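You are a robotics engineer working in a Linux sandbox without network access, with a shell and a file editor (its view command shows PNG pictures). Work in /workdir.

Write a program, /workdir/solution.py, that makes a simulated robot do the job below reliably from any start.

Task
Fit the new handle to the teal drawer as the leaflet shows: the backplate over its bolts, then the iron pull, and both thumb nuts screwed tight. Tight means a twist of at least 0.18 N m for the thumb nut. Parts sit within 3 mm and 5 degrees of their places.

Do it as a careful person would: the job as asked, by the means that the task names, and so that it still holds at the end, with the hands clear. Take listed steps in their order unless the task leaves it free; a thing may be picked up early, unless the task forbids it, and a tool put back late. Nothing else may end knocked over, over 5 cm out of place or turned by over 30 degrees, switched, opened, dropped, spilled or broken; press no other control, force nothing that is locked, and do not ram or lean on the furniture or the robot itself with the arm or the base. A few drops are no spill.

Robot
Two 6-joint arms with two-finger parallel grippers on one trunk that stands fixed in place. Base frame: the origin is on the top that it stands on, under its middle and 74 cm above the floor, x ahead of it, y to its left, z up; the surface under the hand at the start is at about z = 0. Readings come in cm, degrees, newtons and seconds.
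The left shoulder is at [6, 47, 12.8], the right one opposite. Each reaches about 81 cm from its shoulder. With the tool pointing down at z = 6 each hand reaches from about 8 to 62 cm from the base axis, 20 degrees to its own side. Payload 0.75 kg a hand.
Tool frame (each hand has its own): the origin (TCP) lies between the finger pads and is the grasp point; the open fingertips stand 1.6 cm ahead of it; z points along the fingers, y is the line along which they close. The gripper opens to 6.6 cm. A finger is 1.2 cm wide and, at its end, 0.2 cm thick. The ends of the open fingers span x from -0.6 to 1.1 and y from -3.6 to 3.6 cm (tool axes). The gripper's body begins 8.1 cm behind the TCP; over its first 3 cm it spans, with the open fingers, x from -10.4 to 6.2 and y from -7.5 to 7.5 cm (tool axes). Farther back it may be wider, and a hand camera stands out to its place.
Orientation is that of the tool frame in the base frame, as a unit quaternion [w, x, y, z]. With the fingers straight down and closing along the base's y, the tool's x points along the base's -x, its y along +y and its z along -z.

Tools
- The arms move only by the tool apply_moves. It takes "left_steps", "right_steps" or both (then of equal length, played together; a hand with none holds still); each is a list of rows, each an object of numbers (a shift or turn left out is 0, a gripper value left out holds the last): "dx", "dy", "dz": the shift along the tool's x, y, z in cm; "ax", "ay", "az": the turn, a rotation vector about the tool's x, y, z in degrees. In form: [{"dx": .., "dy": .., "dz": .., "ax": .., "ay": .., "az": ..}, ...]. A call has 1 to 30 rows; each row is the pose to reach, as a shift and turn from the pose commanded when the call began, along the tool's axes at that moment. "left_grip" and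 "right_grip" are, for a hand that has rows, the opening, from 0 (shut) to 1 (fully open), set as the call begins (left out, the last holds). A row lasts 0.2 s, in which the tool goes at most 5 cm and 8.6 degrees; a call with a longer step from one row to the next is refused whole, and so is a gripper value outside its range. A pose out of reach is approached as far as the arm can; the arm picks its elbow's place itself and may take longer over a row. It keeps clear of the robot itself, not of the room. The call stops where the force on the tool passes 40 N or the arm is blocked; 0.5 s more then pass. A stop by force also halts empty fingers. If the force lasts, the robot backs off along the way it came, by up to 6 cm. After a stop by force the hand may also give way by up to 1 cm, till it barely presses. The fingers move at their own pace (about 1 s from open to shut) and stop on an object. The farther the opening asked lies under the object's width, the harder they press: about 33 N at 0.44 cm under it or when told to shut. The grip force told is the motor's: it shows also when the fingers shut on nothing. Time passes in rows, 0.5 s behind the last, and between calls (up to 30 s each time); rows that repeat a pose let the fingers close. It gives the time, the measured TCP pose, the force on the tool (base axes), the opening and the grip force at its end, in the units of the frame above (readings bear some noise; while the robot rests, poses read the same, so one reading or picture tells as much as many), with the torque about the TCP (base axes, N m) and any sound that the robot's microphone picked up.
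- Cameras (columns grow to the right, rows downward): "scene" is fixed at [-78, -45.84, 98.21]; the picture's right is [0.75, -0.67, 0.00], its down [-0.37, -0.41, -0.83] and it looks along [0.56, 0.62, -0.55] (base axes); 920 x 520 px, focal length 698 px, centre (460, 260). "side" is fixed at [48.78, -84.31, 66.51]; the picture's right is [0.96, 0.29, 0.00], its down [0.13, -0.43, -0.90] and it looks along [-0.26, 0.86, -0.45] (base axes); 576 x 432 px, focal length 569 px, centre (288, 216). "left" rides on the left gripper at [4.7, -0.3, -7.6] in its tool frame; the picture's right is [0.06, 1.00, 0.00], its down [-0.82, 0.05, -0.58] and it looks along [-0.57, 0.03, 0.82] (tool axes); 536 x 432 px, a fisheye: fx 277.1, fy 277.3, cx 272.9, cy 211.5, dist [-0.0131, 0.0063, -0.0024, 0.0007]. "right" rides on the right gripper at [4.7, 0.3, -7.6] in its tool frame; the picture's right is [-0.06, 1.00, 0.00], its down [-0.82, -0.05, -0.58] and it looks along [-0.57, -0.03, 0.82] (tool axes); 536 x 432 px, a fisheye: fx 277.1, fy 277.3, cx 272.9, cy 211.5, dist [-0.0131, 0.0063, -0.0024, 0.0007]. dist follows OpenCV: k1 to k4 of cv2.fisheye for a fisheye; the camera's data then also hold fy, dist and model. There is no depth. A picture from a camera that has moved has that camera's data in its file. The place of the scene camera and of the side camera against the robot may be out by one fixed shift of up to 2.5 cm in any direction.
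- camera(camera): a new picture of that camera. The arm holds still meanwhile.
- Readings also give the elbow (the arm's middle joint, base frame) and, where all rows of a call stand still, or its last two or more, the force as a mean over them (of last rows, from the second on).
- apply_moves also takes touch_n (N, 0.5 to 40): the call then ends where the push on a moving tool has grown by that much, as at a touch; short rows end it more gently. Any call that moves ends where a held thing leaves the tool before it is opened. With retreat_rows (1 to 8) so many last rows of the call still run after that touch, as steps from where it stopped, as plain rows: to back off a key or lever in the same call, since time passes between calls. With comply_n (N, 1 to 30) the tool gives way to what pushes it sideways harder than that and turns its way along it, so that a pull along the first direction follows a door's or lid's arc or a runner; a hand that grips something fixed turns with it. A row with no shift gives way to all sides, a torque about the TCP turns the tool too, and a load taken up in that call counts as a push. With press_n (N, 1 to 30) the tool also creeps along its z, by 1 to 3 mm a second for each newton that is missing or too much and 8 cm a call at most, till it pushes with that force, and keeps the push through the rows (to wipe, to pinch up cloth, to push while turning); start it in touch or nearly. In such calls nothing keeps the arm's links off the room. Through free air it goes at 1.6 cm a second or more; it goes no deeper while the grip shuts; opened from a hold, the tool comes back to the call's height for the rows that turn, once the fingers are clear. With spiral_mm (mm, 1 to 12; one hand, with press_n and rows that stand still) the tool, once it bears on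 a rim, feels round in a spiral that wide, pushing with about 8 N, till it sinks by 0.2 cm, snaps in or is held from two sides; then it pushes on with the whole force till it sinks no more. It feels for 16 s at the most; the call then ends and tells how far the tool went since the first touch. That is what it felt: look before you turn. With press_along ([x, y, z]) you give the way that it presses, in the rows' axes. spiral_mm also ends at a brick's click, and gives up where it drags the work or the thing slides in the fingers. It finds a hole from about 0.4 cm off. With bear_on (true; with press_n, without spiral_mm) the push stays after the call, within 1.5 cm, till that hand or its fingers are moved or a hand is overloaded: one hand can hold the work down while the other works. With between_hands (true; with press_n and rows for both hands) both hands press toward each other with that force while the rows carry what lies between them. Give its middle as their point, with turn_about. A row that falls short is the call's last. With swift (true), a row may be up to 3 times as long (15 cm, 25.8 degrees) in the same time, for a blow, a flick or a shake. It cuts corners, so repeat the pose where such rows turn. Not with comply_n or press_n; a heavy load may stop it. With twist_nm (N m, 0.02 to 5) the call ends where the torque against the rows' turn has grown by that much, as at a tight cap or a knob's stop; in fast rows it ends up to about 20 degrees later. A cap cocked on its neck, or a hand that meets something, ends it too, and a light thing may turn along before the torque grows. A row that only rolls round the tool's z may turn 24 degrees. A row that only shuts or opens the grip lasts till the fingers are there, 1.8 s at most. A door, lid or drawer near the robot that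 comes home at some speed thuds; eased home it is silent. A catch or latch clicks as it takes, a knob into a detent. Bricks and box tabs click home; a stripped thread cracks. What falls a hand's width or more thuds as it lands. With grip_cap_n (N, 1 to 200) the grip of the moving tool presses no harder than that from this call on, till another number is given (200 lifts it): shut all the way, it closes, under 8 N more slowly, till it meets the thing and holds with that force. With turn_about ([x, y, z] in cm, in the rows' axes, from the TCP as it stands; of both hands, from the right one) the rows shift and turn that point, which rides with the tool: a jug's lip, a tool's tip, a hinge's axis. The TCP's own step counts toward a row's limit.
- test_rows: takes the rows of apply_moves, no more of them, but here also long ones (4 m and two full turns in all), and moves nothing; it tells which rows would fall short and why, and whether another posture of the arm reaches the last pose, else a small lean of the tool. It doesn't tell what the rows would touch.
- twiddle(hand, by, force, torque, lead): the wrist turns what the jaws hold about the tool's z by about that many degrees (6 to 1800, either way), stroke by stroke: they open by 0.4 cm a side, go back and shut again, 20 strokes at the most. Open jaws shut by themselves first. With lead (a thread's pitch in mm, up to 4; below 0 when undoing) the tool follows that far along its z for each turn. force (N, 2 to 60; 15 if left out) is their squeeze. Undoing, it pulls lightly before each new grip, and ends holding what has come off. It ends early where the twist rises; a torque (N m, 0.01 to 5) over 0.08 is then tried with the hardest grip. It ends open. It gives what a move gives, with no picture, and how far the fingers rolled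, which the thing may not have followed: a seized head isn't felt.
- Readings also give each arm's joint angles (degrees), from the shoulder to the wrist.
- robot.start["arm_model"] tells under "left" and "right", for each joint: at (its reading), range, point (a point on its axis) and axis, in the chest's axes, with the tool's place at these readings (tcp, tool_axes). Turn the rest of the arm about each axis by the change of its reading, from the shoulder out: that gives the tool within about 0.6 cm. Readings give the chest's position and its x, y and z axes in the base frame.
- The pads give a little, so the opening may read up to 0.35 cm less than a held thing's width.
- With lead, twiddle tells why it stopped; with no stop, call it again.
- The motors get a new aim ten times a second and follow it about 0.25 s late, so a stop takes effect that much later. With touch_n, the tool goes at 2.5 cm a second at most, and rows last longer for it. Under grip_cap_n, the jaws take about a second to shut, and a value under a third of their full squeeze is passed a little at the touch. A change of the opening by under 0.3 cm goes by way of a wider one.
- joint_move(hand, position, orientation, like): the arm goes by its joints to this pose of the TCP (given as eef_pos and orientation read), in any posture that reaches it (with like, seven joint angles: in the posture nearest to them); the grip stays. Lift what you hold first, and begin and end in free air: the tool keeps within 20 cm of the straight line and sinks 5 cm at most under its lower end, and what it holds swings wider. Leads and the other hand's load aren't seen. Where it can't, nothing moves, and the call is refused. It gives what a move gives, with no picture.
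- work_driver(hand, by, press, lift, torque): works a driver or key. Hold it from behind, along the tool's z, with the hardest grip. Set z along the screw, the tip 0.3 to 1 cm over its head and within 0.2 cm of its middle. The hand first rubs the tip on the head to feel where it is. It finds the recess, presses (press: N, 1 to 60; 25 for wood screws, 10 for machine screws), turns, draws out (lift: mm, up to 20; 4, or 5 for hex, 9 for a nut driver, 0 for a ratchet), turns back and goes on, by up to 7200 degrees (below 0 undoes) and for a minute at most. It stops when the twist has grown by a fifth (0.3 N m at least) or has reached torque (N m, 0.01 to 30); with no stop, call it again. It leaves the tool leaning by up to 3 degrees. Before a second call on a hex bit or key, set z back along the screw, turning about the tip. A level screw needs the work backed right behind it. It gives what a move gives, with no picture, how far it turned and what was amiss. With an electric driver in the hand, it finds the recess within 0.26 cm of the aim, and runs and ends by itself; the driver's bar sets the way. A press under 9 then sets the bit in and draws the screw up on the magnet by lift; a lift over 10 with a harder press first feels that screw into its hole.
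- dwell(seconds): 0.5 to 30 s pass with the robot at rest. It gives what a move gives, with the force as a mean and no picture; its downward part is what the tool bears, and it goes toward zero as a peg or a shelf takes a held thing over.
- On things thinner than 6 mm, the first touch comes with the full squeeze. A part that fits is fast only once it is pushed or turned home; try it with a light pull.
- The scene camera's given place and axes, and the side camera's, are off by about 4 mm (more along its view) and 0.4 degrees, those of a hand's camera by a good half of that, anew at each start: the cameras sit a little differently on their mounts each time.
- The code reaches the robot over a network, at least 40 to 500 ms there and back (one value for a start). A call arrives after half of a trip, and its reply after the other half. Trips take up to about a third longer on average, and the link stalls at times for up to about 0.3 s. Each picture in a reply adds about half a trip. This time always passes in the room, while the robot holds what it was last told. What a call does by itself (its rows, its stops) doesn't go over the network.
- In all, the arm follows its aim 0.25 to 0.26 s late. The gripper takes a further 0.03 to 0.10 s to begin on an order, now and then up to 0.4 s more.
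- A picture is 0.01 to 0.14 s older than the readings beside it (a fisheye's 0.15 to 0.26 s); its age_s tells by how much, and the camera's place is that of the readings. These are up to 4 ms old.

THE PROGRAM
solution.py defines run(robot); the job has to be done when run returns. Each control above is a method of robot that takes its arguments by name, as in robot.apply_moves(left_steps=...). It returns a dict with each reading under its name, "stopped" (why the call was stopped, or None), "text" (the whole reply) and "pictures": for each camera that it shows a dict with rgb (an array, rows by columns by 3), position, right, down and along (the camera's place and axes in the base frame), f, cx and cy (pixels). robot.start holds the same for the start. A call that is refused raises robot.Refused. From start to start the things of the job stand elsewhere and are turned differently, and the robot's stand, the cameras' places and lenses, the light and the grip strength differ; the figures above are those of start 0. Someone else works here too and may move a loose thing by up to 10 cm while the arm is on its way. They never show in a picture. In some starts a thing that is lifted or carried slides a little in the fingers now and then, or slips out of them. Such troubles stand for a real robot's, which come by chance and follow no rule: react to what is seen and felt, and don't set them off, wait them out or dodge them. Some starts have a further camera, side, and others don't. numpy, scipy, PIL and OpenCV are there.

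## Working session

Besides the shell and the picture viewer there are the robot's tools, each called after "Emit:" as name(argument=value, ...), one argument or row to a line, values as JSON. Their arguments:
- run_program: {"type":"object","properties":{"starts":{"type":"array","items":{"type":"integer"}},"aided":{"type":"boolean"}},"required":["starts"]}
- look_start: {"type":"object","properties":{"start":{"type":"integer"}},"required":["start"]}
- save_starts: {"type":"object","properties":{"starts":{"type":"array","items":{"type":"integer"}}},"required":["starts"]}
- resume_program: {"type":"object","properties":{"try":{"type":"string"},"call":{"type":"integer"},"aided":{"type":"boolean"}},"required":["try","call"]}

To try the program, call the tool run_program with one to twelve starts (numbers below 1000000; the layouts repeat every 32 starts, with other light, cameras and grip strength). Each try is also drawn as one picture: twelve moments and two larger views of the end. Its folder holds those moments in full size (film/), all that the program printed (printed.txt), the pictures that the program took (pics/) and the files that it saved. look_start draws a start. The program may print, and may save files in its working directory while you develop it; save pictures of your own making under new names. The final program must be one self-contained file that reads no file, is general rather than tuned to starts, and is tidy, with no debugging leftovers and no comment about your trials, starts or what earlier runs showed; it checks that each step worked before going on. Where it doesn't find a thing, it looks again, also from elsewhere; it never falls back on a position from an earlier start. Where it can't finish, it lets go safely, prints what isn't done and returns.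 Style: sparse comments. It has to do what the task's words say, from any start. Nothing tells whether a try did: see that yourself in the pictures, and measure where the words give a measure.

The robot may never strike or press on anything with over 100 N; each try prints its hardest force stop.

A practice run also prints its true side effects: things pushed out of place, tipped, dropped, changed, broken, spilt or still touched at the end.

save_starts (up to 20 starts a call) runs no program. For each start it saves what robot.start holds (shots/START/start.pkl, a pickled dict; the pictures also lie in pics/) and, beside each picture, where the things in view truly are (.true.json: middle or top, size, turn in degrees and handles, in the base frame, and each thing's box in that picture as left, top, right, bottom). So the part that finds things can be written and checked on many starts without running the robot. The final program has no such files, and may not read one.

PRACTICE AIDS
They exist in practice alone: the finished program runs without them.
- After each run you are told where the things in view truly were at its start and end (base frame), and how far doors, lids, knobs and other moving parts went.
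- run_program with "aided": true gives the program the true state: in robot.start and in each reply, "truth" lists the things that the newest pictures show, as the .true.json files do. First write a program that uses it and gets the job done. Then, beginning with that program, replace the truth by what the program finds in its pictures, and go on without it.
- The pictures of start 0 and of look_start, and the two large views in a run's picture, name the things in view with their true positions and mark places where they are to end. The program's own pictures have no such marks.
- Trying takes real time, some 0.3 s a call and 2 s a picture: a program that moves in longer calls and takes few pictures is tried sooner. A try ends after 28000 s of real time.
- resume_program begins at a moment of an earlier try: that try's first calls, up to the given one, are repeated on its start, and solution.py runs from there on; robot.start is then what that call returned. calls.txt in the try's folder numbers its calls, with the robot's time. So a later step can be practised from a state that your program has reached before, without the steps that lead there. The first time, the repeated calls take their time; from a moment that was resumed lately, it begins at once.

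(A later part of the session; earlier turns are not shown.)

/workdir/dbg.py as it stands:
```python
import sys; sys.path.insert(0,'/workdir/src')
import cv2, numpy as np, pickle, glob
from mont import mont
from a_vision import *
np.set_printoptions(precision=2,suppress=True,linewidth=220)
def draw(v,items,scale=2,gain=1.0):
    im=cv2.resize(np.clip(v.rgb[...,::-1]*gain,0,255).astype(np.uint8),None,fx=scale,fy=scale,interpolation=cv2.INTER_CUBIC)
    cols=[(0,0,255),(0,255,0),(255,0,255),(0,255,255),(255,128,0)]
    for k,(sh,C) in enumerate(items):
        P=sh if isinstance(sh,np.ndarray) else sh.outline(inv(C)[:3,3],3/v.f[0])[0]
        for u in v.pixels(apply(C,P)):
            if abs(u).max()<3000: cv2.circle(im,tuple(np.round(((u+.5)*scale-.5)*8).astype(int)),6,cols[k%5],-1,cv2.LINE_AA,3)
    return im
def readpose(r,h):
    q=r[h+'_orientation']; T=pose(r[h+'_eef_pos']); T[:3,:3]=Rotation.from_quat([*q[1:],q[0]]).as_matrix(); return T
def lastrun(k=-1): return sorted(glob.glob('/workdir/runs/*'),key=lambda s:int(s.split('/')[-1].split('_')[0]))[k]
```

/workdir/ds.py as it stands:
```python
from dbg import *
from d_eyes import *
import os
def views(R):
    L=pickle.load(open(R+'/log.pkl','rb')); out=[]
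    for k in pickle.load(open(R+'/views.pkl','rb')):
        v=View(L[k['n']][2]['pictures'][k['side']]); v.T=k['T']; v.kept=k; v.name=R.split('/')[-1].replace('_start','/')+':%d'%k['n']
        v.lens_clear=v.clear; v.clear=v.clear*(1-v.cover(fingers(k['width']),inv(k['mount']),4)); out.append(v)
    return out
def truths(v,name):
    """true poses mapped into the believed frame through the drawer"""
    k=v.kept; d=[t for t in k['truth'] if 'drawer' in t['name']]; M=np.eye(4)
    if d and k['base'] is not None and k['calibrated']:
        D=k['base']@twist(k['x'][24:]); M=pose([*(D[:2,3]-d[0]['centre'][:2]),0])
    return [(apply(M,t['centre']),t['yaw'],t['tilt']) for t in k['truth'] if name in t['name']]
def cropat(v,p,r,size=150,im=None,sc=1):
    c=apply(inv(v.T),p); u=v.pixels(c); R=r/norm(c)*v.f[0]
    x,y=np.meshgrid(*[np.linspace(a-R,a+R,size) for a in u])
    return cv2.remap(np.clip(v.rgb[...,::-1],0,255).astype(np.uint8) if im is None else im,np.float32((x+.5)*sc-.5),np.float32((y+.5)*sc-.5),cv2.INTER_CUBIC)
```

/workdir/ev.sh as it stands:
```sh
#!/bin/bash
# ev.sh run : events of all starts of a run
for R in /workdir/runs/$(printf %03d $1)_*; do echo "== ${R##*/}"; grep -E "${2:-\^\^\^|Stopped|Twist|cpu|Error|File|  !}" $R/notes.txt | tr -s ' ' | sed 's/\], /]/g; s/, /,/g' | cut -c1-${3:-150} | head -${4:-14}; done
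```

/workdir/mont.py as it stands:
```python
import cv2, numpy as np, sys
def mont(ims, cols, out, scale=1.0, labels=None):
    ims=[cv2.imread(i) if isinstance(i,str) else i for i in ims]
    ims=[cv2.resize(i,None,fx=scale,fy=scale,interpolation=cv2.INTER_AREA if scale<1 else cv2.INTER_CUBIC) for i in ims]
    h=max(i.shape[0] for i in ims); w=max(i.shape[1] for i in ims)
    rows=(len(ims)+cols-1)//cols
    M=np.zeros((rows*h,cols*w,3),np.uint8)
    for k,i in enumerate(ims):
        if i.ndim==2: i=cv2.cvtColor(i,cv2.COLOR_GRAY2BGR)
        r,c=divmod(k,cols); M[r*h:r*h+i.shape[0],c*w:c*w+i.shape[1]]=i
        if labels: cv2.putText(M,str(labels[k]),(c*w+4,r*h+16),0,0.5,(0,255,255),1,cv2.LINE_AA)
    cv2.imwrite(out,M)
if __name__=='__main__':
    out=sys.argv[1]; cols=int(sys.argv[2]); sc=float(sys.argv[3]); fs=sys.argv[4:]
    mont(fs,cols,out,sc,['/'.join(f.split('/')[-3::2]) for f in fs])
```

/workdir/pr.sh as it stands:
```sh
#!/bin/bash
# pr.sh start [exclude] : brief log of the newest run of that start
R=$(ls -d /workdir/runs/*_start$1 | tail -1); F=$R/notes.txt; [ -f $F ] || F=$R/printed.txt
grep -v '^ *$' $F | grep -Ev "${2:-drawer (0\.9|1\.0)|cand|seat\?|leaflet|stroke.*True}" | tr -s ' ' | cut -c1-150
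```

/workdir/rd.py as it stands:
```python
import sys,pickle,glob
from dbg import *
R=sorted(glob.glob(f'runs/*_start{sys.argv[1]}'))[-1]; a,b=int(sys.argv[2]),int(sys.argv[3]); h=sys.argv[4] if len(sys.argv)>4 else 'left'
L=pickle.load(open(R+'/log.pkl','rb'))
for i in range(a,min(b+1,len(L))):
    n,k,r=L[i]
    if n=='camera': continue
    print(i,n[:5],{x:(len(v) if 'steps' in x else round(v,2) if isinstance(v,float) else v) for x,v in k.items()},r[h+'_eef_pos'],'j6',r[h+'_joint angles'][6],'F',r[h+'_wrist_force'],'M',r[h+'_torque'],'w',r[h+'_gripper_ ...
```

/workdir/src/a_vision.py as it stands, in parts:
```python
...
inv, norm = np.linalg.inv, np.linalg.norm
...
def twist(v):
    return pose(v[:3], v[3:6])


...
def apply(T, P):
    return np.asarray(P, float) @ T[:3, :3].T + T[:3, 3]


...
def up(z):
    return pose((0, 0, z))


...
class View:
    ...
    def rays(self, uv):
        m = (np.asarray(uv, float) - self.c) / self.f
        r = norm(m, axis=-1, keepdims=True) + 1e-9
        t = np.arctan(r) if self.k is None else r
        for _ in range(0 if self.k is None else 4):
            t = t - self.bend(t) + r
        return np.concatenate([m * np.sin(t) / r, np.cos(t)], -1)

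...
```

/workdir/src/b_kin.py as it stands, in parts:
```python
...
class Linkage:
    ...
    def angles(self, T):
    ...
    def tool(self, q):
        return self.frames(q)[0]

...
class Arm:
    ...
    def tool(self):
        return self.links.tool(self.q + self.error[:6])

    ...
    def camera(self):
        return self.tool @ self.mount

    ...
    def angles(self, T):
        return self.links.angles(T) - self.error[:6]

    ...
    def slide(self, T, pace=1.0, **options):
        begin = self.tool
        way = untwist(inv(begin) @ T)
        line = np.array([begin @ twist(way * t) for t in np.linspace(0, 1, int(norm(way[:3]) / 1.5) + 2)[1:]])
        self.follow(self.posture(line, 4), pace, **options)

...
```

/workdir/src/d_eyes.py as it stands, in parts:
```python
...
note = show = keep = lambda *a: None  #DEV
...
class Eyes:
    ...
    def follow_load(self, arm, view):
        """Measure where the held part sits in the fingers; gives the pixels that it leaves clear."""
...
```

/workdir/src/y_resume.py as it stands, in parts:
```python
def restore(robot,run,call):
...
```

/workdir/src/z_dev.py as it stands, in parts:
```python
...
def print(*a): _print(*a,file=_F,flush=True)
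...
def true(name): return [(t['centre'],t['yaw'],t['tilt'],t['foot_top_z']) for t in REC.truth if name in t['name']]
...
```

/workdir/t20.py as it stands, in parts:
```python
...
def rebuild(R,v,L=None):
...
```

Emit:
run_program(
  starts=[4,8,9,10,11,12,13,14],
  aided=true,
)

```text
start 4: the program ran to its end; ended at 916 s after 406 calls; force stops 0; side effects: none; picture: runs/024_start4/film.png
truly, at the start (base frame, cm): painted drawer middle [31.0, 11.9, 8.5], turned -75.0 degrees; enamel backplate middle [40.3, 36.6, 1.6], turned 9.0 degrees; iron pull middle [23.4, 45.8, 2.0], turned -174.0 degrees; thumb nut middle [31.6, -14.8, 0.8], turned -94.0 degrees; thumb nut middle [15.5, 4.5, 0.8], turned -30.0 degrees; wooden rest middle [40.3, 36.6, 0.7], turned -81.0 degrees; covered button middle [31.7, -32.3, 2.1], turned 90.0 degrees; padded ottoman lid middle [34.5, -60.0, 2.5], turned -90.0 degrees; covered button middle [26.1, -32.3, 2.1], turned 90.0 degrees; covered button middle [37.3, -32.3, 2.1], turned 90.0 degrees; covered button middle [31.7, -26.7, 2.1], turned 90.0 degrees; button block middle [34.5, -29.5, 1.1], turned -90.0 degrees; covered button middle [26.1, -26.7, 2.1], turned 90.0 degrees; covered button middle [37.3, -26.7, 2.1], turned 90.0 degrees; covered button middle [42.9, -26.7, 2.1], turned 90.0 degrees; leaflet middle [61.9, -60.0, 13.3], turned -90.0 degrees
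truly, at the end (base frame, cm): painted drawer middle [31.0, 11.9, 8.5], turned -75.0 degrees; enamel backplate middle [30.9, 12.0, 15.2], turned -75.0 degrees; iron pull middle [18.5, 37.7, 0.9], turned 124.0 degrees; thumb nut middle [31.6, -14.8, 0.8], turned -94.0 degrees; thumb nut middle [15.5, 4.5, 0.8], turned -30.0 degrees; covered button middle [26.1, -32.3, 2.1], turned 90.0 degrees; covered button middle [31.7, -32.3, 2.1], turned 90.0 degrees; covered button middle [37.3, -32.3, 2.1], turned 90.0 degrees; covered button middle [26.1, -26.7, 2.1], turned 90.0 degrees; padded ottoman lid middle [34.5, -60.0, 2.5], turned -90.0 degrees; covered button middle [31.7, -26.7, 2.1], turned 90.0 degrees; button block middle [34.5, -29.5, 1.1], turned -90.0 degrees; wooden rest middle [40.3, 36.6, 0.7], turned -81.0 degrees; covered button middle [37.3, -26.7, 2.1], turned 90.0 degrees; covered button middle [42.9, -26.7, 2.1], turned 90.0 degrees

start 8: the program ran to its end; ended at 646 s after 382 calls; force stops 0; side effects: none; picture: runs/024_start8/film.png
truly, at the start (base frame, cm): painted drawer middle [31.8, 10.0, 8.5], turned 77.0 degrees; enamel backplate middle [22.8, 38.4, 1.6], turned 10.0 degrees; iron pull middle [32.6, 52.0, 2.0], turned -142.0 degrees; thumb nut middle [34.9, -12.9, 0.8], turned 13.0 degrees; thumb nut middle [17.9, 13.6, 0.8], turned 177.0 degrees; padded ottoman lid middle [34.5, -55.0, 2.5], turned -90.0 degrees; wooden rest middle [22.8, 38.4, 0.7], turned -80.0 degrees; covered button middle [31.7, -27.3, 2.1], turned 90.0 degrees; covered button middle [26.1, -27.3, 2.1], turned 90.0 degrees; covered button middle [37.3, -27.3, 2.1], turned 90.0 degrees; button block middle [34.5, -24.5, 1.1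], turned -90.0 degrees; covered button middle [31.7, -21.7, 2.1], turned 90.0 degrees; covered button middle [26.1, -21.7, 2.1], turned 90.0 degrees; covered button middle [37.3, -21.7, 2.1], turned 90.0 degrees; leaflet middle [61.9, -55.0, 13.3], turned -90.0 degrees; covered button middle [42.9, -21.7, 2.1], turned 90.0 degrees
truly, at the end (base frame, cm): painted drawer middle [32.5, 9.7, 8.5], turned 81.0 degrees; enamel backplate middle [32.5, 9.8, 15.2], turned -100.0 degrees; iron pull middle [32.4, 9.7, 17.4], turned 80.0 degrees; thumb nut middle [31.2, 1.8, 16.7], turned -158.0 degrees; thumb nut middle [33.8, 17.6, 16.7], turned -132.0 degrees; wooden rest middle [22.8, 38.4, 0.7], turned -80.0 degrees; padded ottoman lid middle [34.5, -55.0, 2.5], turned -90.0 degrees; covered button middle [26.1, -27.3, 2.1], turned 90.0 degrees; covered button middle [31.7, -27.3, 2.1], turned 90.0 degrees; covered button middle [37.3, -27.3, 2.1], turned 90.0 degrees; covered button middle [26.1, -21.7, 2.1], turned 90.0 degrees; covered button middle [31.7, -21.7, 2.1], turned 90.0 degrees; button block middle [34.5, -24.5, 1.1], turned -90.0 degrees; covered button middle [37.3, -21.7, 2.1], turned 90.0 degrees; covered button middle [42.9, -21.7, 2.1], turned 90.0 degrees; leaflet middle [61.9, -55.0, 13.3], turned -90.0 degrees

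start 9: the program ran to its end; ended at 563 s after 306 calls; force stops 0; side effects: none; picture: runs/024_start9/film.png
truly, at the start (base frame, cm): painted drawer middle [21.9, 1.6, 8.5], turned -88.0 degrees; enamel backplate middle [24.3, 26.9, 1.6], turned 18.0 degrees; iron pull middle [35.9, 2.1, 2.0], turned -66.0 degrees; thumb nut middle [9.8, -27.8, 0.8], turned -98.0 degrees; thumb nut middle [16.2, -20.6, 0.8], turned 107.0 degrees; covered button middle [32.3, -31.7, 2.1], turned 90.0 degrees; covered button middle [26.7, -31.7, 2.1], turned 90.0 degrees; covered button middle [37.9, -31.7, 2.1], turned 90.0 degrees; leaflet middle [54.4, 10.5, 13.3], turned -92.0 degrees; covered button middle [21.1, -31.7, 2.1], turned 90.0 degrees; wooden rest middle [24.3, 26.9, 0.7], turned -72.0 degrees; button block middle [29.5, -34.5, 1.1], turned -90.0 degrees; covered button middle [32.3, -37.3, 2.1], turned 90.0 degrees; covered button middle [26.7, -37.3, 2.1], turned 90.0 degrees; covered button middle [21.1, -37.3, 2.1], turned 90.0 degrees
truly, at the end (base frame, cm): painted drawer middle [21.8, 1.8, 8.5], turned -88.0 degrees; enamel backplate middle [21.7, 1.8, 15.2], turned -88.0 degrees; iron pull middle [21.8, 1.8, 17.4], turned -88.0 degrees; thumb nut middle [22.1, -6.2, 16.7], turned -135.0 degrees; thumb nut middle [21.6, 9.8, 16.7], turned 165.0 degrees; covered button middle [26.7, -37.3, 2.1], turned 90.0 degrees; covered button middle [21.1, -37.3, 2.1], turned 90.0 degrees; covered button middle [32.3, -37.3, 2.1], turned 90.0 degrees; covered button middle [26.7, -31.7, 2.1], turned 90.0 degrees; covered button middle [21.1, -31.7, 2.1], turned 90.0 degrees; covered button middle [32.3, -31.7, 2.1], turned 90.0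 degrees; button block middle [29.5, -34.5, 1.1], turned -90.0 degrees; covered button middle [37.9, -31.7, 2.1], turned 90.0 degrees; padded ottoman lid middle [29.5, -65.0, 2.5], turned -90.0 degrees; wooden rest middle [24.3, 26.9, 0.7], turned -72.0 degrees; leaflet middle [56.9, -65.0, 13.3], turned -90.0 degrees

start 10: the program ran to its end; ended at 478 s after 276 calls; force stops 0; side effects: none; picture: runs/024_start10/film.png
truly, at the start (base frame, cm): painted drawer middle [25.0, 10.9, 8.5], turned -170.0 degrees; enamel backplate middle [22.0, 25.5, 1.6], turned 0.0 degrees; iron pull middle [25.3, 39.2, 2.0], turned 69.0 degrees; thumb nut middle [35.0, -7.0, 0.8], turned -169.0 degrees; thumb nut middle [27.4, -10.9, 0.8], turned 147.0 degrees; covered button middle [31.7, -42.3, 2.1], turned 90.0 degrees; covered button middle [26.1, -42.3, 2.1], turned 90.0 degrees; covered button middle [37.3, -42.3, 2.1], turned 90.0 degrees; covered button middle [31.7, -36.7, 2.1], turned 90.0 degrees; covered button middle [26.1, -36.7, 2.1], turned 90.0 degrees; covered button middle [37.3, -36.7, 2.1], turned 90.0 degrees; button block middle [34.5, -39.5, 1.1], turned -90.0 degrees; wooden rest middle [22.0, 25.5, 0.7], turned -90.0 degrees; covered button middle [42.9, -36.7, 2.1], turned 90.0 degrees; padded ottoman lid middle [34.5, -70.0, 2.5], turned -90.0 degrees
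truly, at the end (base frame, cm): painted drawer middle [25.1, 11.0, 8.5], turned -171.0 degrees; enamel backplate middle [25.0, 11.0, 15.2], turned -171.0 degrees; iron pull middle [25.2, 10.9, 17.4], turned -171.0 degrees; thumb nut middle [17.2, 9.7, 16.7], turned -110.0 degrees; thumb nut middle [33.0, 12.2, 16.7], turned -50.0 degrees; covered button middle [31.7, -42.3, 2.1], turned 90.0 degrees; covered button middle [26.1, -42.3, 2.1], turned 90.0 degrees; covered button middle [37.3, -42.3, 2.1], turned 90.0 degrees; covered button middle [31.7, -36.7, 2.1], turned 90.0 degrees; covered button middle [26.1, -36.7, 2.1], turned 90.0 degrees; covered button middle [37.3, -36.7, 2.1], turned 90.0 degrees; button block middle [34.5, -39.5, 1.1], turned -90.0 degrees; covered button middle [42.9, -36.7, 2.1], turned 90.0 degrees; padded ottoman lid middle [34.5, -70.0, 2.5], turned -90.0 degrees; wooden rest middle [22.0, 25.5, 0.7], turned -90.0 degrees

start 11: the program ran to its end; ended at 638 s after 394 calls; force stops 0; side effects: none; picture: runs/024_start11/film.png
truly, at the start (base frame, cm): painted drawer middle [26.3, -1.0, 8.5], turned -57.0 degrees; enamel backplate middle [21.9, 25.0, 1.6], turned -5.0 degrees; iron pull middle [24.6, 38.1, 2.0], turned 2.0 degrees; thumb nut middle [42.9, -25.7, 0.8], turned 28.0 degrees; thumb nut middle [32.1, -24.2, 0.8], turned 76.0 degrees; wooden rest middle [21.9, 25.0, 0.7], turned -95.0 degrees; covered button middle [26.1, -36.7, 2.1], turned 90.0 degrees; covered button middle [31.7, -36.7, 2.1], turned 90.0 degrees; covered button middle [37.3, -36.7, 2.1], turned 90.0 degrees; covered button middle [42.9, -36.7, 2.1], turned 90.0 degrees; leaflet middle [61.4, -5.3, 13.3], turned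 -89.0 degrees; button block middle [34.5, -39.5, 1.1], turned -90.0 degrees; covered button middle [26.1, -42.3, 2.1], turned 90.0 degrees; covered button middle [31.7, -42.3, 2.1], turned 90.0 degrees; covered button middle [37.3, -42.3, 2.1], turned 90.0 degrees
truly, at the end (base frame, cm): painted drawer middle [26.4, -1.2, 8.5], turned -58.0 degrees; enamel backplate middle [26.4, -1.1, 15.2], turned -58.0 degrees; iron pull middle [26.4, -1.3, 17.4], turned -58.0 degrees; thumb nut middle [22.2, 5.6, 16.7], turned -99.0 degrees; thumb nut middle [30.6, -8.0, 16.7], turned 52.0 degrees; covered button middle [26.1, -42.3, 2.1], turned 90.0 degrees; covered button middle [31.7, -42.3, 2.1], turned 90.0 degrees; covered button middle [26.1, -36.7, 2.1], turned 90.0 degrees; covered button middle [31.7, -36.7, 2.1], turned 90.0 degrees; covered button middle [37.3, -42.3, 2.1], turned 90.0 degrees; covered button middle [37.3, -36.7, 2.1], turned 90.0 degrees; button block middle [34.5, -39.5, 1.1], turned -90.0 degrees; covered button middle [42.9, -36.7, 2.1], turned 90.0 degrees; wooden rest middle [21.9, 25.0, 0.7], turned -95.0 degrees; padded ottoman lid middle [34.5, -70.0, 2.5], turned -90.0 degrees

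start 12: the program ran to its end; ended at 221 s after 137 calls; force stops 0; side effects: none; picture: runs/024_start12/film.png
truly, at the start (base frame, cm): painted drawer middle [34.1, 6.7, 8.5], turned 95.0 degrees; enamel backplate middle [29.8, 30.2, 1.6], turned 6.0 degrees; iron pull middle [39.5, 45.7, 2.0], turned 175.0 degrees; thumb nut middle [10.5, -20.2, 0.8], turned 169.0 degrees; thumb nut middle [35.2, -19.3, 0.8], turned 155.0 degrees; wooden rest middle [29.8, 30.2, 0.7], turned -84.0 degrees; leaflet middle [56.3, 12.0, 13.3], turned -90.0 degrees; covered button middle [26.7, -31.7, 2.1], turned 90.0 degrees; covered button middle [32.3, -31.7, 2.1], turned 90.0 degrees; covered button middle [21.1, -31.7, 2.1], turned 90.0 degrees; covered button middle [37.9, -31.7, 2.1], turned 90.0 degrees; button block middle [29.5, -34.5, 1.1], turned -90.0 degrees; covered button middle [26.7, -37.3, 2.1], turned 90.0 degrees; covered button middle [32.3, -37.3, 2.1], turned 90.0 degrees; covered button middle [21.1, -37.3, 2.1], turned 90.0 degrees
truly, at the end (base frame, cm): painted drawer middle [34.1, 6.7, 8.5], turned 95.0 degrees; enamel backplate middle [34.1, 6.6, 15.2], turned -85.0 degrees; iron pull middle [34.2, 6.6, 17.4], turned 95.0 degrees; thumb nut middle [10.5, -20.2, 0.8], turned 169.0 degrees; thumb nut middle [34.8, -1.3, 17.3], turned 164.0 degrees; covered button middle [26.7, -37.3, 2.1], turned 90.0 degrees; covered button middle [21.1, -37.3, 2.1], turned 90.0 degrees; covered button middle [32.3, -37.3, 2.1], turned 90.0 degrees; covered button middle [26.7, -31.7, 2.1], turned 90.0 degrees; covered button middle [21.1, -31.7, 2.1], turned 90.0 degrees; covered button middle [32.3, -31.7, 2.1], turned 90.0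 degrees; button block middle [29.5, -34.5, 1.1], turned -90.0 degrees; covered button middle [37.9, -31.7, 2.1], turned 90.0 degrees; wooden rest middle [29.8, 30.2, 0.7], turned -84.0 degrees; padded ottoman lid middle [29.5, -65.0, 2.5], turned -90.0 degrees; leaflet middle [56.9, -65.0, 13.3], turned -90.0 degrees

start 13: the program ran to its end; ended at 569 s after 339 calls; force stops 0; side effects: none; picture: runs/024_start13/film.png
truly, at the start (base frame, cm): painted drawer middle [23.4, -6.9, 8.5], turned -175.0 degrees; enamel backplate middle [23.1, 27.6, 1.6], turned 13.0 degrees; iron pull middle [31.8, 41.4, 2.0], turned 175.0 degrees; thumb nut middle [29.2, -23.2, 0.8], turned -77.0 degrees; thumb nut middle [24.8, 9.1, 0.8], turned 51.0 degrees; wooden rest middle [23.1, 27.6, 0.7], turned -77.0 degrees; leaflet middle [60.1, 5.7, 13.3], turned -85.0 degrees; covered button middle [26.1, -36.7, 2.1], turned 90.0 degrees; covered button middle [31.7, -36.7, 2.1], turned 90.0 degrees; covered button middle [37.3, -36.7, 2.1], turned 90.0 degrees; covered button middle [42.9, -36.7, 2.1], turned 90.0 degrees
truly, at the end (base frame, cm): painted drawer middle [24.0, -7.1, 8.5], turned -176.0 degrees; enamel backplate middle [24.1, -7.0, 15.2], turned -176.0 degrees; iron pull middle [24.0, -7.0, 17.4], turned 4.0 degrees; thumb nut middle [32.0, -6.5, 16.7], turned -140.0 degrees; thumb nut middle [16.0, -7.6, 16.7], turned -134.0 degrees; covered button middle [26.1, -42.3, 2.1], turned 90.0 degrees; covered button middle [31.7, -42.3, 2.1], turned 90.0 degrees; covered button middle [26.1, -36.7, 2.1], turned 90.0 degrees; covered button middle [31.7, -36.7, 2.1], turned 90.0 degrees; covered button middle [37.3, -42.3, 2.1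], turned 90.0 degrees; covered button middle [37.3, -36.7, 2.1], turned 90.0 degrees; button block middle [34.5, -39.5, 1.1], turned -90.0 degrees; covered button middle [42.9, -36.7, 2.1], turned 90.0 degrees; wooden rest middle [23.1, 27.6, 0.7], turned -77.0 degrees; padded ottoman lid middle [34.5, -70.0, 2.5], turned -90.0 degrees

start 14: the program ran to its end; ended at 587 s after 342 calls; force stops 0; side effects: none; picture: runs/024_start14/film.png
truly, at the start (base frame, cm): painted drawer middle [28.6, 4.3, 8.5], turned -87.0 degrees; enamel backplate middle [35.3, 26.8, 1.6], turned 8.0 degrees; iron pull middle [41.4, 40.7, 2.0], turned 133.0 degrees; thumb nut middle [39.4, -11.9, 0.8], turned 113.0 degrees; thumb nut middle [29.7, -22.2, 0.8], turned -139.0 degrees; covered button middle [31.7, -42.3, 2.1], turned 90.0 degrees; covered button middle [26.1, -42.3, 2.1], turned 90.0 degrees; wooden rest middle [35.3, 26.8, 0.7], turned -82.0 degrees; covered button middle [37.3, -42.3, 2.1], turned 90.0 degrees; covered button middle [31.7, -36.7, 2.1], turned 90.0 degrees; covered button middle [26.1, -36.7, 2.1], turned 90.0 degrees; covered button middle [37.3, -36.7, 2.1], turned 90.0 degrees; button block middle [34.5, -39.5, 1.1], turned -90.0 degrees; covered button middle [42.9, -36.7, 2.1], turned 90.0 degrees; padded ottoman lid middle [34.5, -70.0, 2.5], turned -90.0 degrees; leaflet middle [57.0, -10.2, 13.3], turned -94.0 degrees
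truly, at the end (base frame, cm): painted drawer middle [28.2, 4.5, 8.5], turned -89.0 degrees; enamel backplate middle [28.2, 4.5, 15.2], turned -89.0 degrees; iron pull middle [28.3, 4.5, 17.4], turned 91.0 degrees; thumb nut middle [28.4, -3.5, 16.7], turned -108.0 degrees; thumb nut middle [28.1, 12.5, 16.7], turned 84.0 degrees; covered button middle [26.1, -42.3, 2.1], turned 90.0 degrees; covered button middle [31.7, -42.3, 2.1], turned 90.0 degrees; covered button middle [26.1, -36.7, 2.1], turned 90.0 degrees; covered button middle [31.7, -36.7, 2.1], turned 90.0 degrees; covered button middle [37.3, -42.3, 2.1], turned 90.0 degrees; covered button middle [37.3, -36.7, 2.1], turned 90.0 degrees; button block middle [34.5, -39.5, 1.1], turned -90.0 degrees; covered button middle [42.9, -36.7, 2.1], turned 90.0 degrees; wooden rest middle [35.3, 26.8, 0.7], turned -82.0 degrees; padded ottoman lid middle [34.5, -70.0, 2.5], turned -90.0 degrees
```

```bash
cd /workdir; ./ev.sh 24 '' 170 7; ./pr.sh 4 'drawer (0\.9|1\.0)|cand|seat\?|leaflet|stroke.*True|Trying|on bolt' | sed -n 16,36p; ./pr.sh 12 | tail -12
```

```text
== 024_start10
Twist on the thumb nut: 0.35 N m.
Twist on the thumb nut: 0.32 N m.
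cpu 13
== 024_start11
97 ^^^ the thumb nut has moved [([26.3,-0.9,15.2]-56.0,0),([26.3,-1.0,17.4]-56.0,0),([42.9,-25.7,0.8]28.0,0),([34.3,-29.3,0.8]96.0,0)]
Twist on the thumb nut: 0.21 N m.
Twist on the thumb nut: 0.25 N m.
cpu 13
== 024_start12
26 ! apply_moves stopped in row 7 (left hand): the held thing left the tool; the commanded pose is now the measured one
26 ^^^ the backplate is not in the fingers [([29.6,31.2,1.6]6.0,0),([39.5,45.7,2.0]175.0,0),([10.5,-20.2,0.8]169.0,0),([35.2,-19.3,0.8]155.0,0)]
64 ^^^ the pull has moved [([34.1,6.6,15.2]-85.0,0),([41.3,50.9,2.0]177.0,0),([10.5,-20.2,0.8]169.0,0),([35.2,-19.3,0.8]155.0,0)]
Stopped: no hand can stand upright over the bolt.
cpu 12
== 024_start13
155 ! apply_moves stopped in row 12 (right hand): the held thing left the tool; the commanded pose is now the measured one
Twist on the thumb nut: 0.29 N m.
Twist on the thumb nut: 0.32 N m.
cpu 14
== 024_start14
Twist on the thumb nut: 0.27 N m.
Twist on the thumb nut: 0.30 N m.
cpu 15
== 024_start4
56 ^^^ the pull has turned in the fingers [([30.9,12.0,15.2]-75.0,0),([30.9,11.4,21.1]95.0,25),([31.6,-14.8,0.8]-94.0,0),([15.5,4.5,0.8]-30.0,0)]
59 ^^^ the pull is not in the fingers [([30.9,12.0,15.2]-75.0,0),([23.6,45.5,5.5]-157.0,86),([31.6,-14.8,0.8]-94.0,0),([15.5,4.5,0.8]-30.0,0)]
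99 ^^^ the pull is not where it was [([30.9,12.0,15.2]-75.0,0),([18.5,37.7,0.9]124.0,99),([31.6,-14.8,0.8]-94.0,0),([15.5,4.5,0.8]-30.0,0)]
156 ^^^ the pull is not where it was [([30.9,12.0,15.2]-75.0,0),([18.5,37.7,0.9]124.0,99),([31.6,-14.8,0.8]-94.0,0),([15.5,4.5,0.8]-30.0,0)]
180 ^^^ the pull is not where it was [([30.9,12.0,15.2]-75.0,0),([18.5,37.7,0.9]124.0,99),([31.6,-14.8,0.8]-94.0,0),([15.5,4.5,0.8]-30.0,0)]
242 ^^^ the pull is not where it was [([30.9,12.0,15.2]-75.0,0),([18.5,37.7,0.9]124.0,99),([31.6,-14.8,0.8]-94.0,0),([15.5,4.5,0.8]-30.0,0)]
282 ^^^ the pull is not where it was [([30.9,12.0,15.2]-75.0,0),([18.5,37.7,0.9]124.0,99),([31.6,-14.8,0.8]-94.0,0),([15.5,4.5,0.8]-30.0,0)]
== 024_start8
27 ^^^ the backplate has turned in the fingers [([31.9,10.1,18.5]-102.0,12),([32.6,52.0,2.0]-142.0,0),([34.9,-12.9,0.8]13.0,0),([17.9,13.6,0.8]177.0,0)]
Twist on the thumb nut: 0.31 N m.
224 ^^^ the drawer is not where it was [([31.8,10.1,15.2]-104.0,0),([31.8,9.9,17.4]77.0,0),([34.9,-12.9,0.8]13.0,0),([33.7,17.8,16.7]-135.0,0)]
279 ^^^ the drawer is not where it was [([33.0,9.5,15.2]-99.0,0),([32.9,9.3,17.4]81.0,0),([31.7,1.5,17.3]-116.0,0),([34.2,17.3,16.7]-131.0,0)]
Twist on the thumb nut: 0.28 N m.
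cpu 15
== 024_start9
Twist on the thumb nut: 0.39 N m.
Twist on the thumb nut: 0.36 N m.
cpu 13
The backplate is fitted.
40 plan pull 3.12 left [ 0.25 -0.04 3.35 24. -0. -0. ] 3.6
43 part pull 0.8 [-0.26 -0.1 0.01 0.22 -0.09 -0.43]
46 part pull 0.78 [-0.04 -0. 0.01 0.19 -0.04 -0.02]
49 part pull 0.72 [-0.1 -0.08 0.08 -0.03 0.13 0.05]
51 grasped 1.34 [ -0.36 -1.31 -3.09 -23.59 0.2 -0.05]
52 site [ 31.07 12.64 15.35 -0. 0. -74.87]
56 held 0.79 0.39 [ 0.89 -1.27 -2.24 -22.53 -26.28 -4.36]
56 ^^^ the pull has turned in the fingers [([30.9, 12.0, 15.2], -75.0, 0), ([30.9, 11.4, 21.1], 95.0, 25), ([31.6, -14.8, 0.8], -94.0, 0), ([15.5, 4.5
56 site False
59 ^^^ the pull is not in the fingers [([30.9, 12.0, 15.2], -75.0, 0), ([23.6, 45.5, 5.5], -157.0, 86), ([31.6, -14.8, 0.8], -94.0, 0), ([15.5, 4.5, 0
80 drawer 0.78 177 4 0 True [ 0.13 0.77 0.35 0.14 -0.19 2.02]
83 drawer 0.72 225 4 0 False [-0.07 0.01 -0.07 -0.16 -0.16 0.27]
83 calibrated right [ 0.34 0.65 -0.34 -1.44 0.94 2.33 -0.37 -0.02 -0. 0.05 -0.17 0.02] [ 30.72 12.18 14.95 0. 0. 105.3 ]
96 plan pull 0.03 left [ -0.25 0. 3.63 0. -0. 180. ] 3.6
99 part pull 0.14 [-0.05 -0.33 -0.01 -0.02 -0.03 3.2 ]
99 ^^^ the pull is not where it was [([30.9, 12.0, 15.2], -75.0, 0), ([18.5, 37.7, 0.9], 124.0, 99), ([31.6, -14.8, 0.8], -94.0, 0), ([15.5, 4.5, 0.8]
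152 plan pull 3.11 left [ 0.25 -0.04 3.35 24. -0. -0. ] 3.6
156 part pull 0.14 [-0.71 -0.48 -0.01 0.03 0.01 -2.68]
156 ^^^ the pull is not where it was [([30.9, 12.0, 15.2], -75.0, 0), ([18.5, 37.7, 0.9], 124.0, 99), ([31.6, -14.8, 0.8], -94.0, 0), ([15.5, 4.5, 0.8
177 plan pull 6.31 right [ 0.19 0.07 3.44 -23.65 -23.65 5.03] 3.6
112 part thumb nut 0.85 [-0.02 0.03 -0.01 -0.05 0.01 0. ]
115 part thumb nut 0.82 [ 0.02 -0.04 -0.03 -0.08 0.01 0. ]
117 grasped 2.48 [ 0.01 -0. -1.76 -8.62 -10.07 79.6 ]
118 site [35.09 -1.05 16.5 0. 0.01 15.37]
121 held 0.69 -0.12 [ 0.13 0.02 -1.92 -8.35 -9.63 79.62]
124 held 0.71 -0.11 [ 0.15 0.03 -1.93 -8.78 -10.28 79.55]
124 holes [ 0.01 -0.16 2.56] -2.2 [([34.9, -1.1, 18.6], 170.0, 1)]
133 held 0.69 -0.15 [ 0.16 -0.01 -1.97 -8.96 -10.19 79.6 ]
133 holes [-0.01 -0.08 1.53] -2.2 [([34.9, -1.1, 17.6], 170.0, 0)]
Stopped: no hand can stand upright over the bolt.
Not fitted: thumb nut, thumb nut
cpu 12
```

```bash
cd /workdir && ls runs/024_start4/film runs/024_start4/pics | head -30 | tr '\n' ' '; R=runs/024_start4; python3 rd.py 4 51 59; python3 mont.py v/a.png 2 0.9 $R/d043*part* $R/d049*part* $R/film/$(ls $R/film | sed -n 2p) shots/4/pics/*scene.png
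```

```text
runs/024_start4/film: 00_0s.png 01_39s.png 02_63s.png 03_105s.png 04_158s.png 05_223s.png 06_281s.png 07_407s.png 08_561s.png 09_735s.png 10_818s.png 11_916s.png  runs/024_start4/pics: 000_left.json 000_left.png 000_right.json 000_right.png 000_scene.json 000_scene.png 000_side.json 000_side.png 005_left.json 005_left.png 011_left.json 011_left.png 014_left.json 014_left.png 018_left.json 51 apply {'grip_cap_n': 200, 'left_steps': 3, 'left_grip': 0.0} [22.66, 45.09, 3.19] j6 47.9 F [4.0, -2.2, 0.3] M [-0.11, -0.11, 0.01] w 1.34 32.8
52 apply {'left_steps': 5} [22.69, 43.74, 5.87] j6 46.6 F [-0.4, 0.3, -7.9] M [-0.11, -0.2, -0.05] w 1.34 33.5
53 apply {'left_steps': 13} [31.8, 26.5, 24.39] j6 8.1 F [-4.9, 5.1, -6.5] M [-0.13, -0.08, -0.05] w 1.22 33.3
54 apply {'left_steps': 13} [30.41, 11.67, 21.93] j6 -8.7 F [5.1, -9.7, 1.7] M [-0.06, 0.04, -0.02] w 1.2 32.7
55 dwell {'seconds': 0.5} [30.4, 11.69, 21.93] j6 -8.7 F [3.9, -8.9, 0.4] M [0.0, 0.06, 0.01] w 1.2 33.2
57 apply {'left_steps': 16} [29.19, 38.96, 23.56] j6 13.4 F [7.1, -4.6, 0.1] M [-0.04, -0.22, -0.06] w 1.2 33.6
58 apply {'left_steps': 15} [23.26, 45.41, 6.19] j6 30.5 F [1.1, -1.0, 22.8] M [0.13, 0.12, -0.12] w 1.04 32.8
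59 apply {'left_steps': 10} [23.1, 44.76, 2.59] j6 32.5 F [1.3, -3.9, 6.7] M [0.2, -0.27, 0.0] w 0.64 33.4
```

View /workdir/v/a.png

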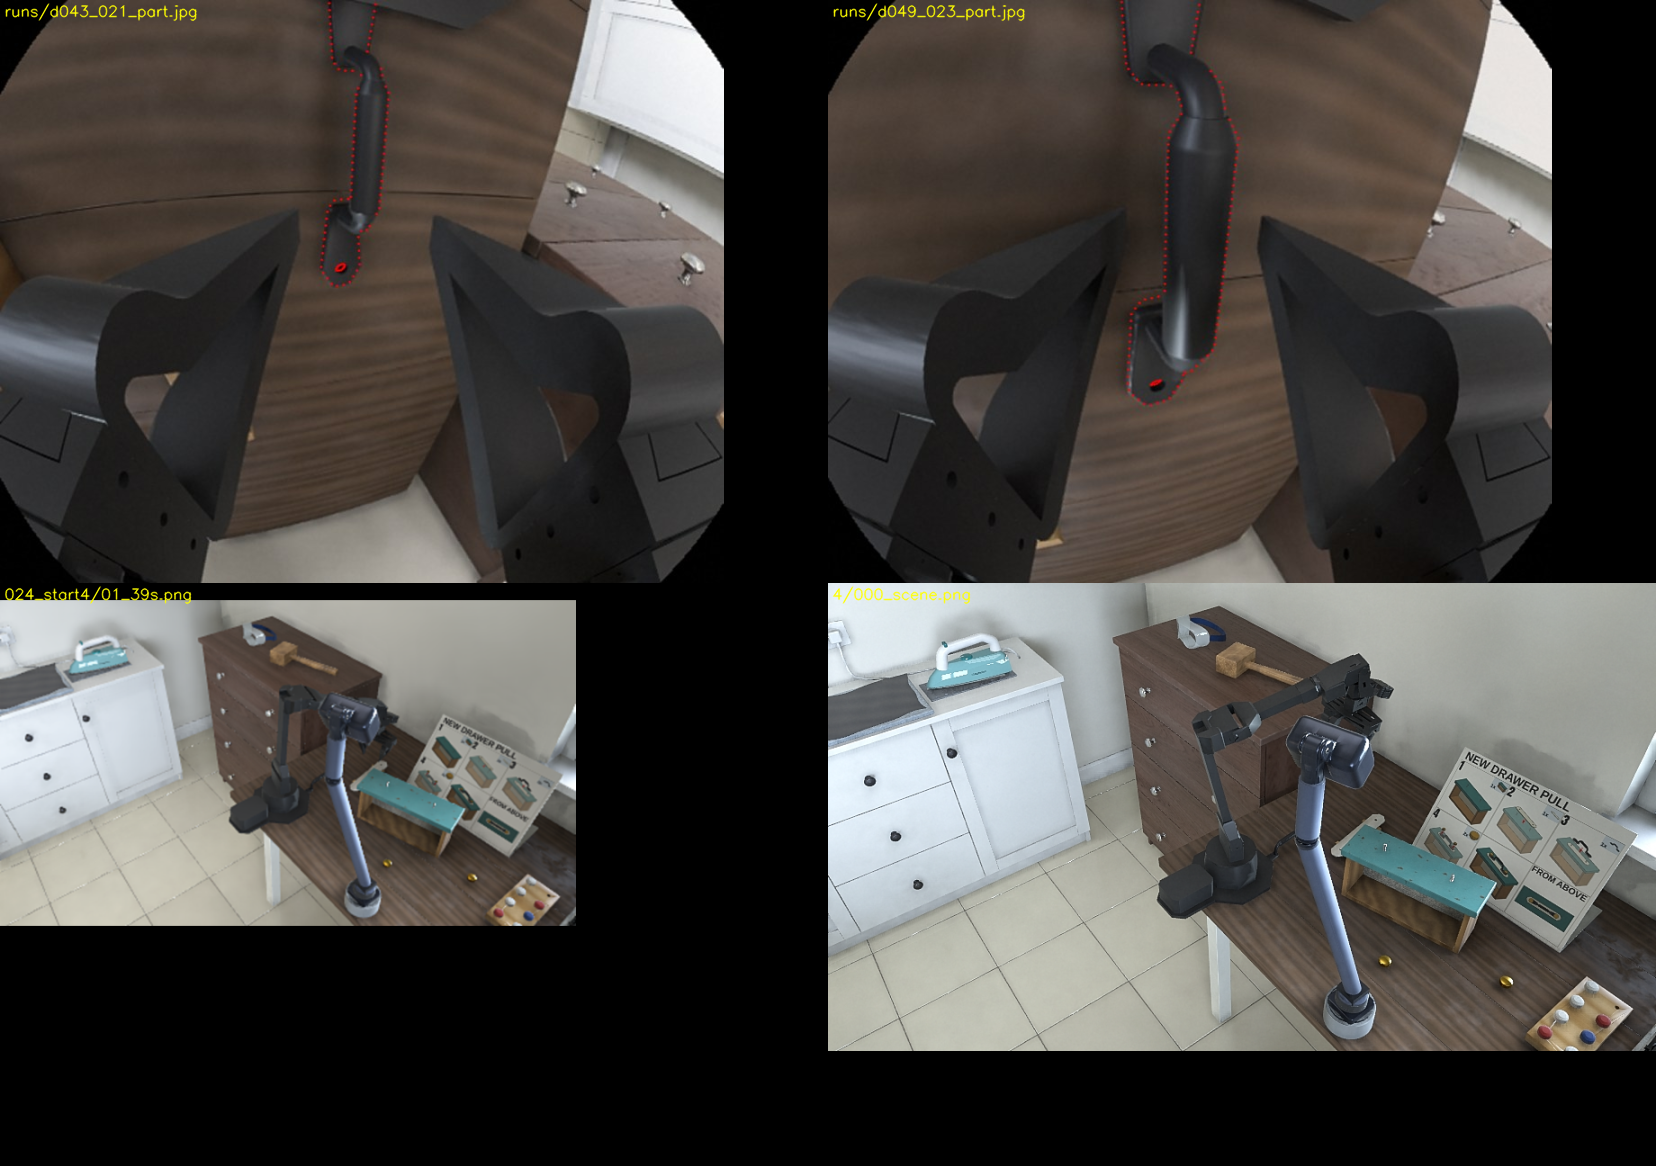

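```bash
cd /workdir && cat > t22.py <<'E'
from t20 import *
R='runs/024_start4'; L=pickle.load(open(R+'/log.pkl','rb')); vs=views(R)
v=[v for v in vs if v.kept['n']==56][0]; job,arm=rebuild(R,v,L); h0=arm.hold; job.eyes.follow_load(arm,v)
print(arm.links.shoulder, L[0][2]['chest position'])
for n in (53,58,59):
    T0=readpose(L[n-1][2],'left'); hold=h0 if n<55 else arm.hold
    for r in L[n][1]['left_steps'][::2]:
        T=T0@twist([r[k] for k in ('dx','dy','dz','ax','ay','az')]); q=arm.links.angles(T); T=arm.links.tool(q+arm.error[:6])
        print(n,T[:3,3].round(1),apply(T@hold,[(9.2,0,0),(-9.2,0,0)]).ravel().round(1),q.round())
    print(L[n][2]['left_joint angles'],L[n][2]['left_elbow'])
v=[v for v in vs if v.kept['n']==43][0]
d=v.rays([[340,22],[352,10],[285,8]])@v.T[:3,:3].T; print(v.T[:3,3]-d*(v.T[2,3]/d[:,2:]))
E
python3 t22.py; R=runs/024_start4; ls $R | grep -E 'd0[67]' | tr '\n' ' '
```

```text
[ 6.01 46.99 12.79] [0.01, -0.01, 12.79]
53 [23.2 44.8  6.1] [32.  45.7  2.7 13.7 43.9  2.7] [-28.  -6. 134.  16.  65. -46.]
53 [23.2 44.8 10.1] [32.  45.7  6.8 13.7 43.9  6.7] [-28. -12. 129.  15.  75. -42.]
53 [23.2 44.9 14.1] [32.  45.7 10.8 13.7 43.9 10.8] [-28. -15. 124.  14.  84. -39.]
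53 [26.6 41.1 17. ] [35.4 40.1 13.6 17.1 42.1 13.6] [-33. -10. 114.  15.  86. -31.]
53 [29.4 36.8 19.6] [37.8 34.  16.2 20.3 39.6 16.3] [-38.  -5. 104.  15.  88. -23.]
53 [31.4 32.1 22.1] [39.1 27.7 18.7 23.  36.7 18.8] [-43.   1.  94.  16.  90. -16.]
53 [32.6 27.2 24.4] [39.2 21.3 21.  25.3 33.4 21.1] [-48.   6.  84.  16.  92.  -8.]
[48.4, -5.3, 0.0, 94.7, -16.5, 92.5, 8.1] [8.11, 44.7, 43.2]
58 [28.2 41.9 23.2] [37.1 39.7 21.4 19.2 43.4 19.6] [-24.   1.  93.   9. 109. -16.]
58 [24.9 45.1 22.3] [34.  44.8 20.  15.6 44.8 19.2] [-17.  -3. 100.   8. 111. -22.]
58 [23.4 46.3 19.6] [32.4 47.  16.9 14.  45.2 16.8] [-14.  -3. 106.   7. 108. -25.]
58 [23.5 46.3 15.4] [32.4 47.  12.7 14.1 45.2 12.7] [-14.   0. 112.   6. 100. -27.]
58 [23.5 46.4 11.4] [32.4 47.1  8.7 14.1 45.3  8.7] [-14.   4. 117.   6.  92. -28.]
58 [23.5 46.5  7.4] [32.4 47.2  4.7 14.1 45.4  4.7] [-14.   9. 121.   7.  83. -30.]
58 [23.4 46.6  5.4] [32.3 47.3  2.7 14.  45.5  2.7] [-14.  12. 122.   7.  79. -31.]
58 [23.4 46.6  5.4] [32.3 47.3  2.7 14.  45.5  2.7] [-14.  12. 122.   7.  79. -31.]
[13.3, -1.4, 0.0, 133.0, -7.0, 80.4, 30.5] [11.11, 45.8, 42.88]
59 [23.6 46.7  6.6] [32.6 47.5  4.1 14.3 45.6  3.7] [-13.   9. 121.   7.  81. -31.]
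59 [23.5 46.7  5.8] [32.5 47.4  3.3 14.2 45.5  2.9] [-13.  11. 122.   7.  79. -31.]
59 [23.4 46.6  5. ] [32.4 47.3  2.5 14.1 45.4  2.2] [-13.  12. 123.   7.  78. -31.]
59 [23.3 46.5  4.3] [32.3 47.3  1.7 14.  45.3  1.5] [-13.  13. 123.   7.  76. -31.]
59 [23.2 46.5  3.5] [32.2 47.2  0.9 13.9 45.3  0.7] [-13.  14. 124.   6.  74. -31.]
[14.0, 4.1, 0.0, 135.4, -5.9, 72.3, 32.5] [13.8, 45.1, 42.3]
[[15.73 52.15  0.  ]
 [14.38 53.06  0.  ]
 [15.85 47.43  0.  ]]
d063_025_search.jpg d066_026_search.jpg d069_027_search.jpg d072_028_search.jpg d075_029_search.jpg 
```

```bash
cd /workdir && cat > t25.py <<'E'
from ds import *
R='runs/024_start4'; vs=views(R); ims=[]
for v in vs:
    if v.kept['n'] in (43,63,66,69) or (v.kept['n']<15 and 0):
        im=draw(v,[(np.array([(x,y,0) for x in np.arange(6,20,2) for y in np.arange(37,58,2)],float),inv(v.T))],1.4,2.2); ims.append(im)
cv2.imwrite('v/a.png',np.vstack([np.hstack(ims[:2]),np.hstack(ims[2:4])]))
E
python3 t25.py
```

```text
(no output)
```

View /workdir/v/a.png

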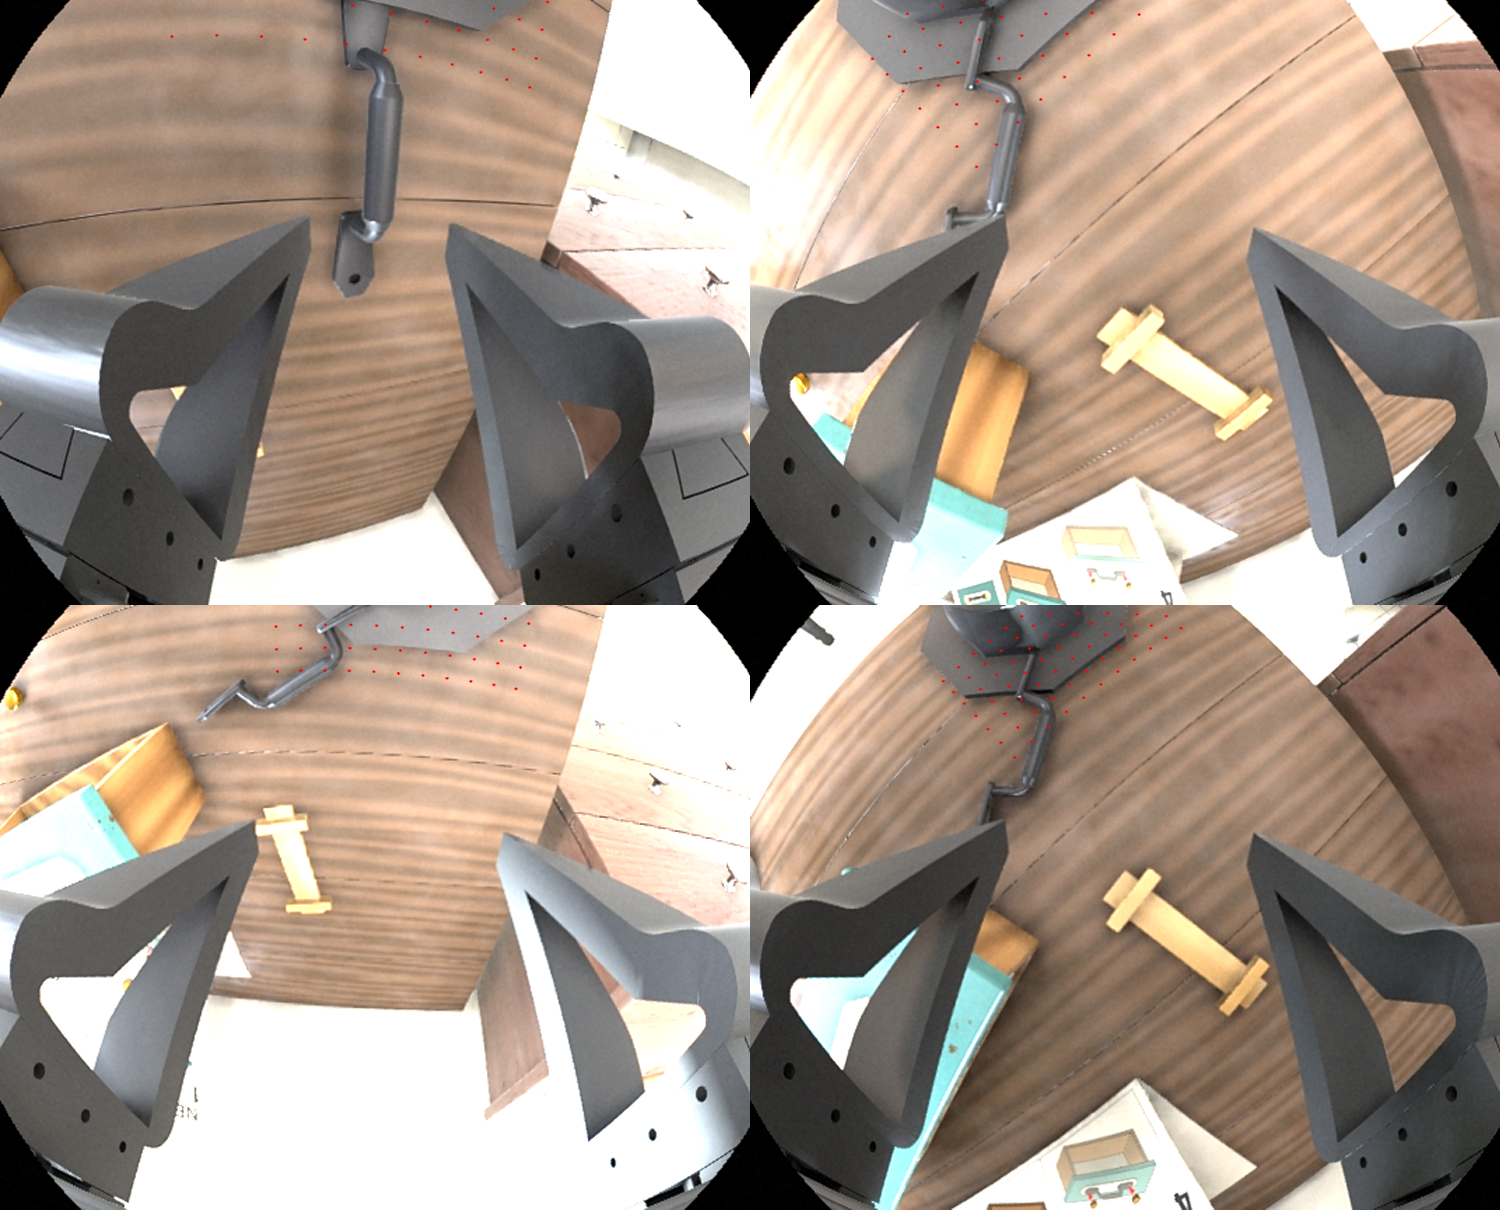

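```bash
cd /workdir && cat rbuild.sh src/y_resume.py; cat > src/x1.py <<'E'
def _run(robot):
    job=restore(robot,'024_start4',56); arm=job.arm; arm.taken=arm.settled=arm.hold
    def tell(tag):
        r=robot.camera(camera='scene'); note(tag,arm.tool[:3,3],arm.q[:2],arm.width,true('iron pull'))
    tell('start')
    for k in range(7):
        arm.slide(up(2)@arm.tool,1); tell('up')
E
./rbuild.sh src/x1.py && echo ok
```

```text
#!/bin/bash
cd /workdir; ./build.sh src/a_vision.py src/b_kin.py src/c_room.py src/d_eyes.py src/e_job.py src/y_resume.py $1 src/z_dev.py
def restore(robot,run,call):
    import glob
    R=glob.glob(f'/workdir/runs/{run:03d}*')[0]
    L=pickle.load(open(R+'/log.pkl','rb')); k=[k for k in pickle.load(open(R+'/views.pkl','rb')) if k['n']<=call][-1]
    now=robot.start; robot.start=L[0][2]; job=Job(robot); b=job.belief
    b.x[:]=k['x']; b.P=k['P']; b.base=k['base']; job.eyes.front=b.drawer; job.room.leaflet=k['leaflet']; job.room.rest=k['rest']
    for p,(W,f) in zip(job.parts,k['parts']): p.pose,p.fitted=W,f
    for a in job.arms:
        a.read(now); a.finger_fits=3
        if a.side==k['side']: job.arm=a; a.calibrated=True
    return job,k
ok
```

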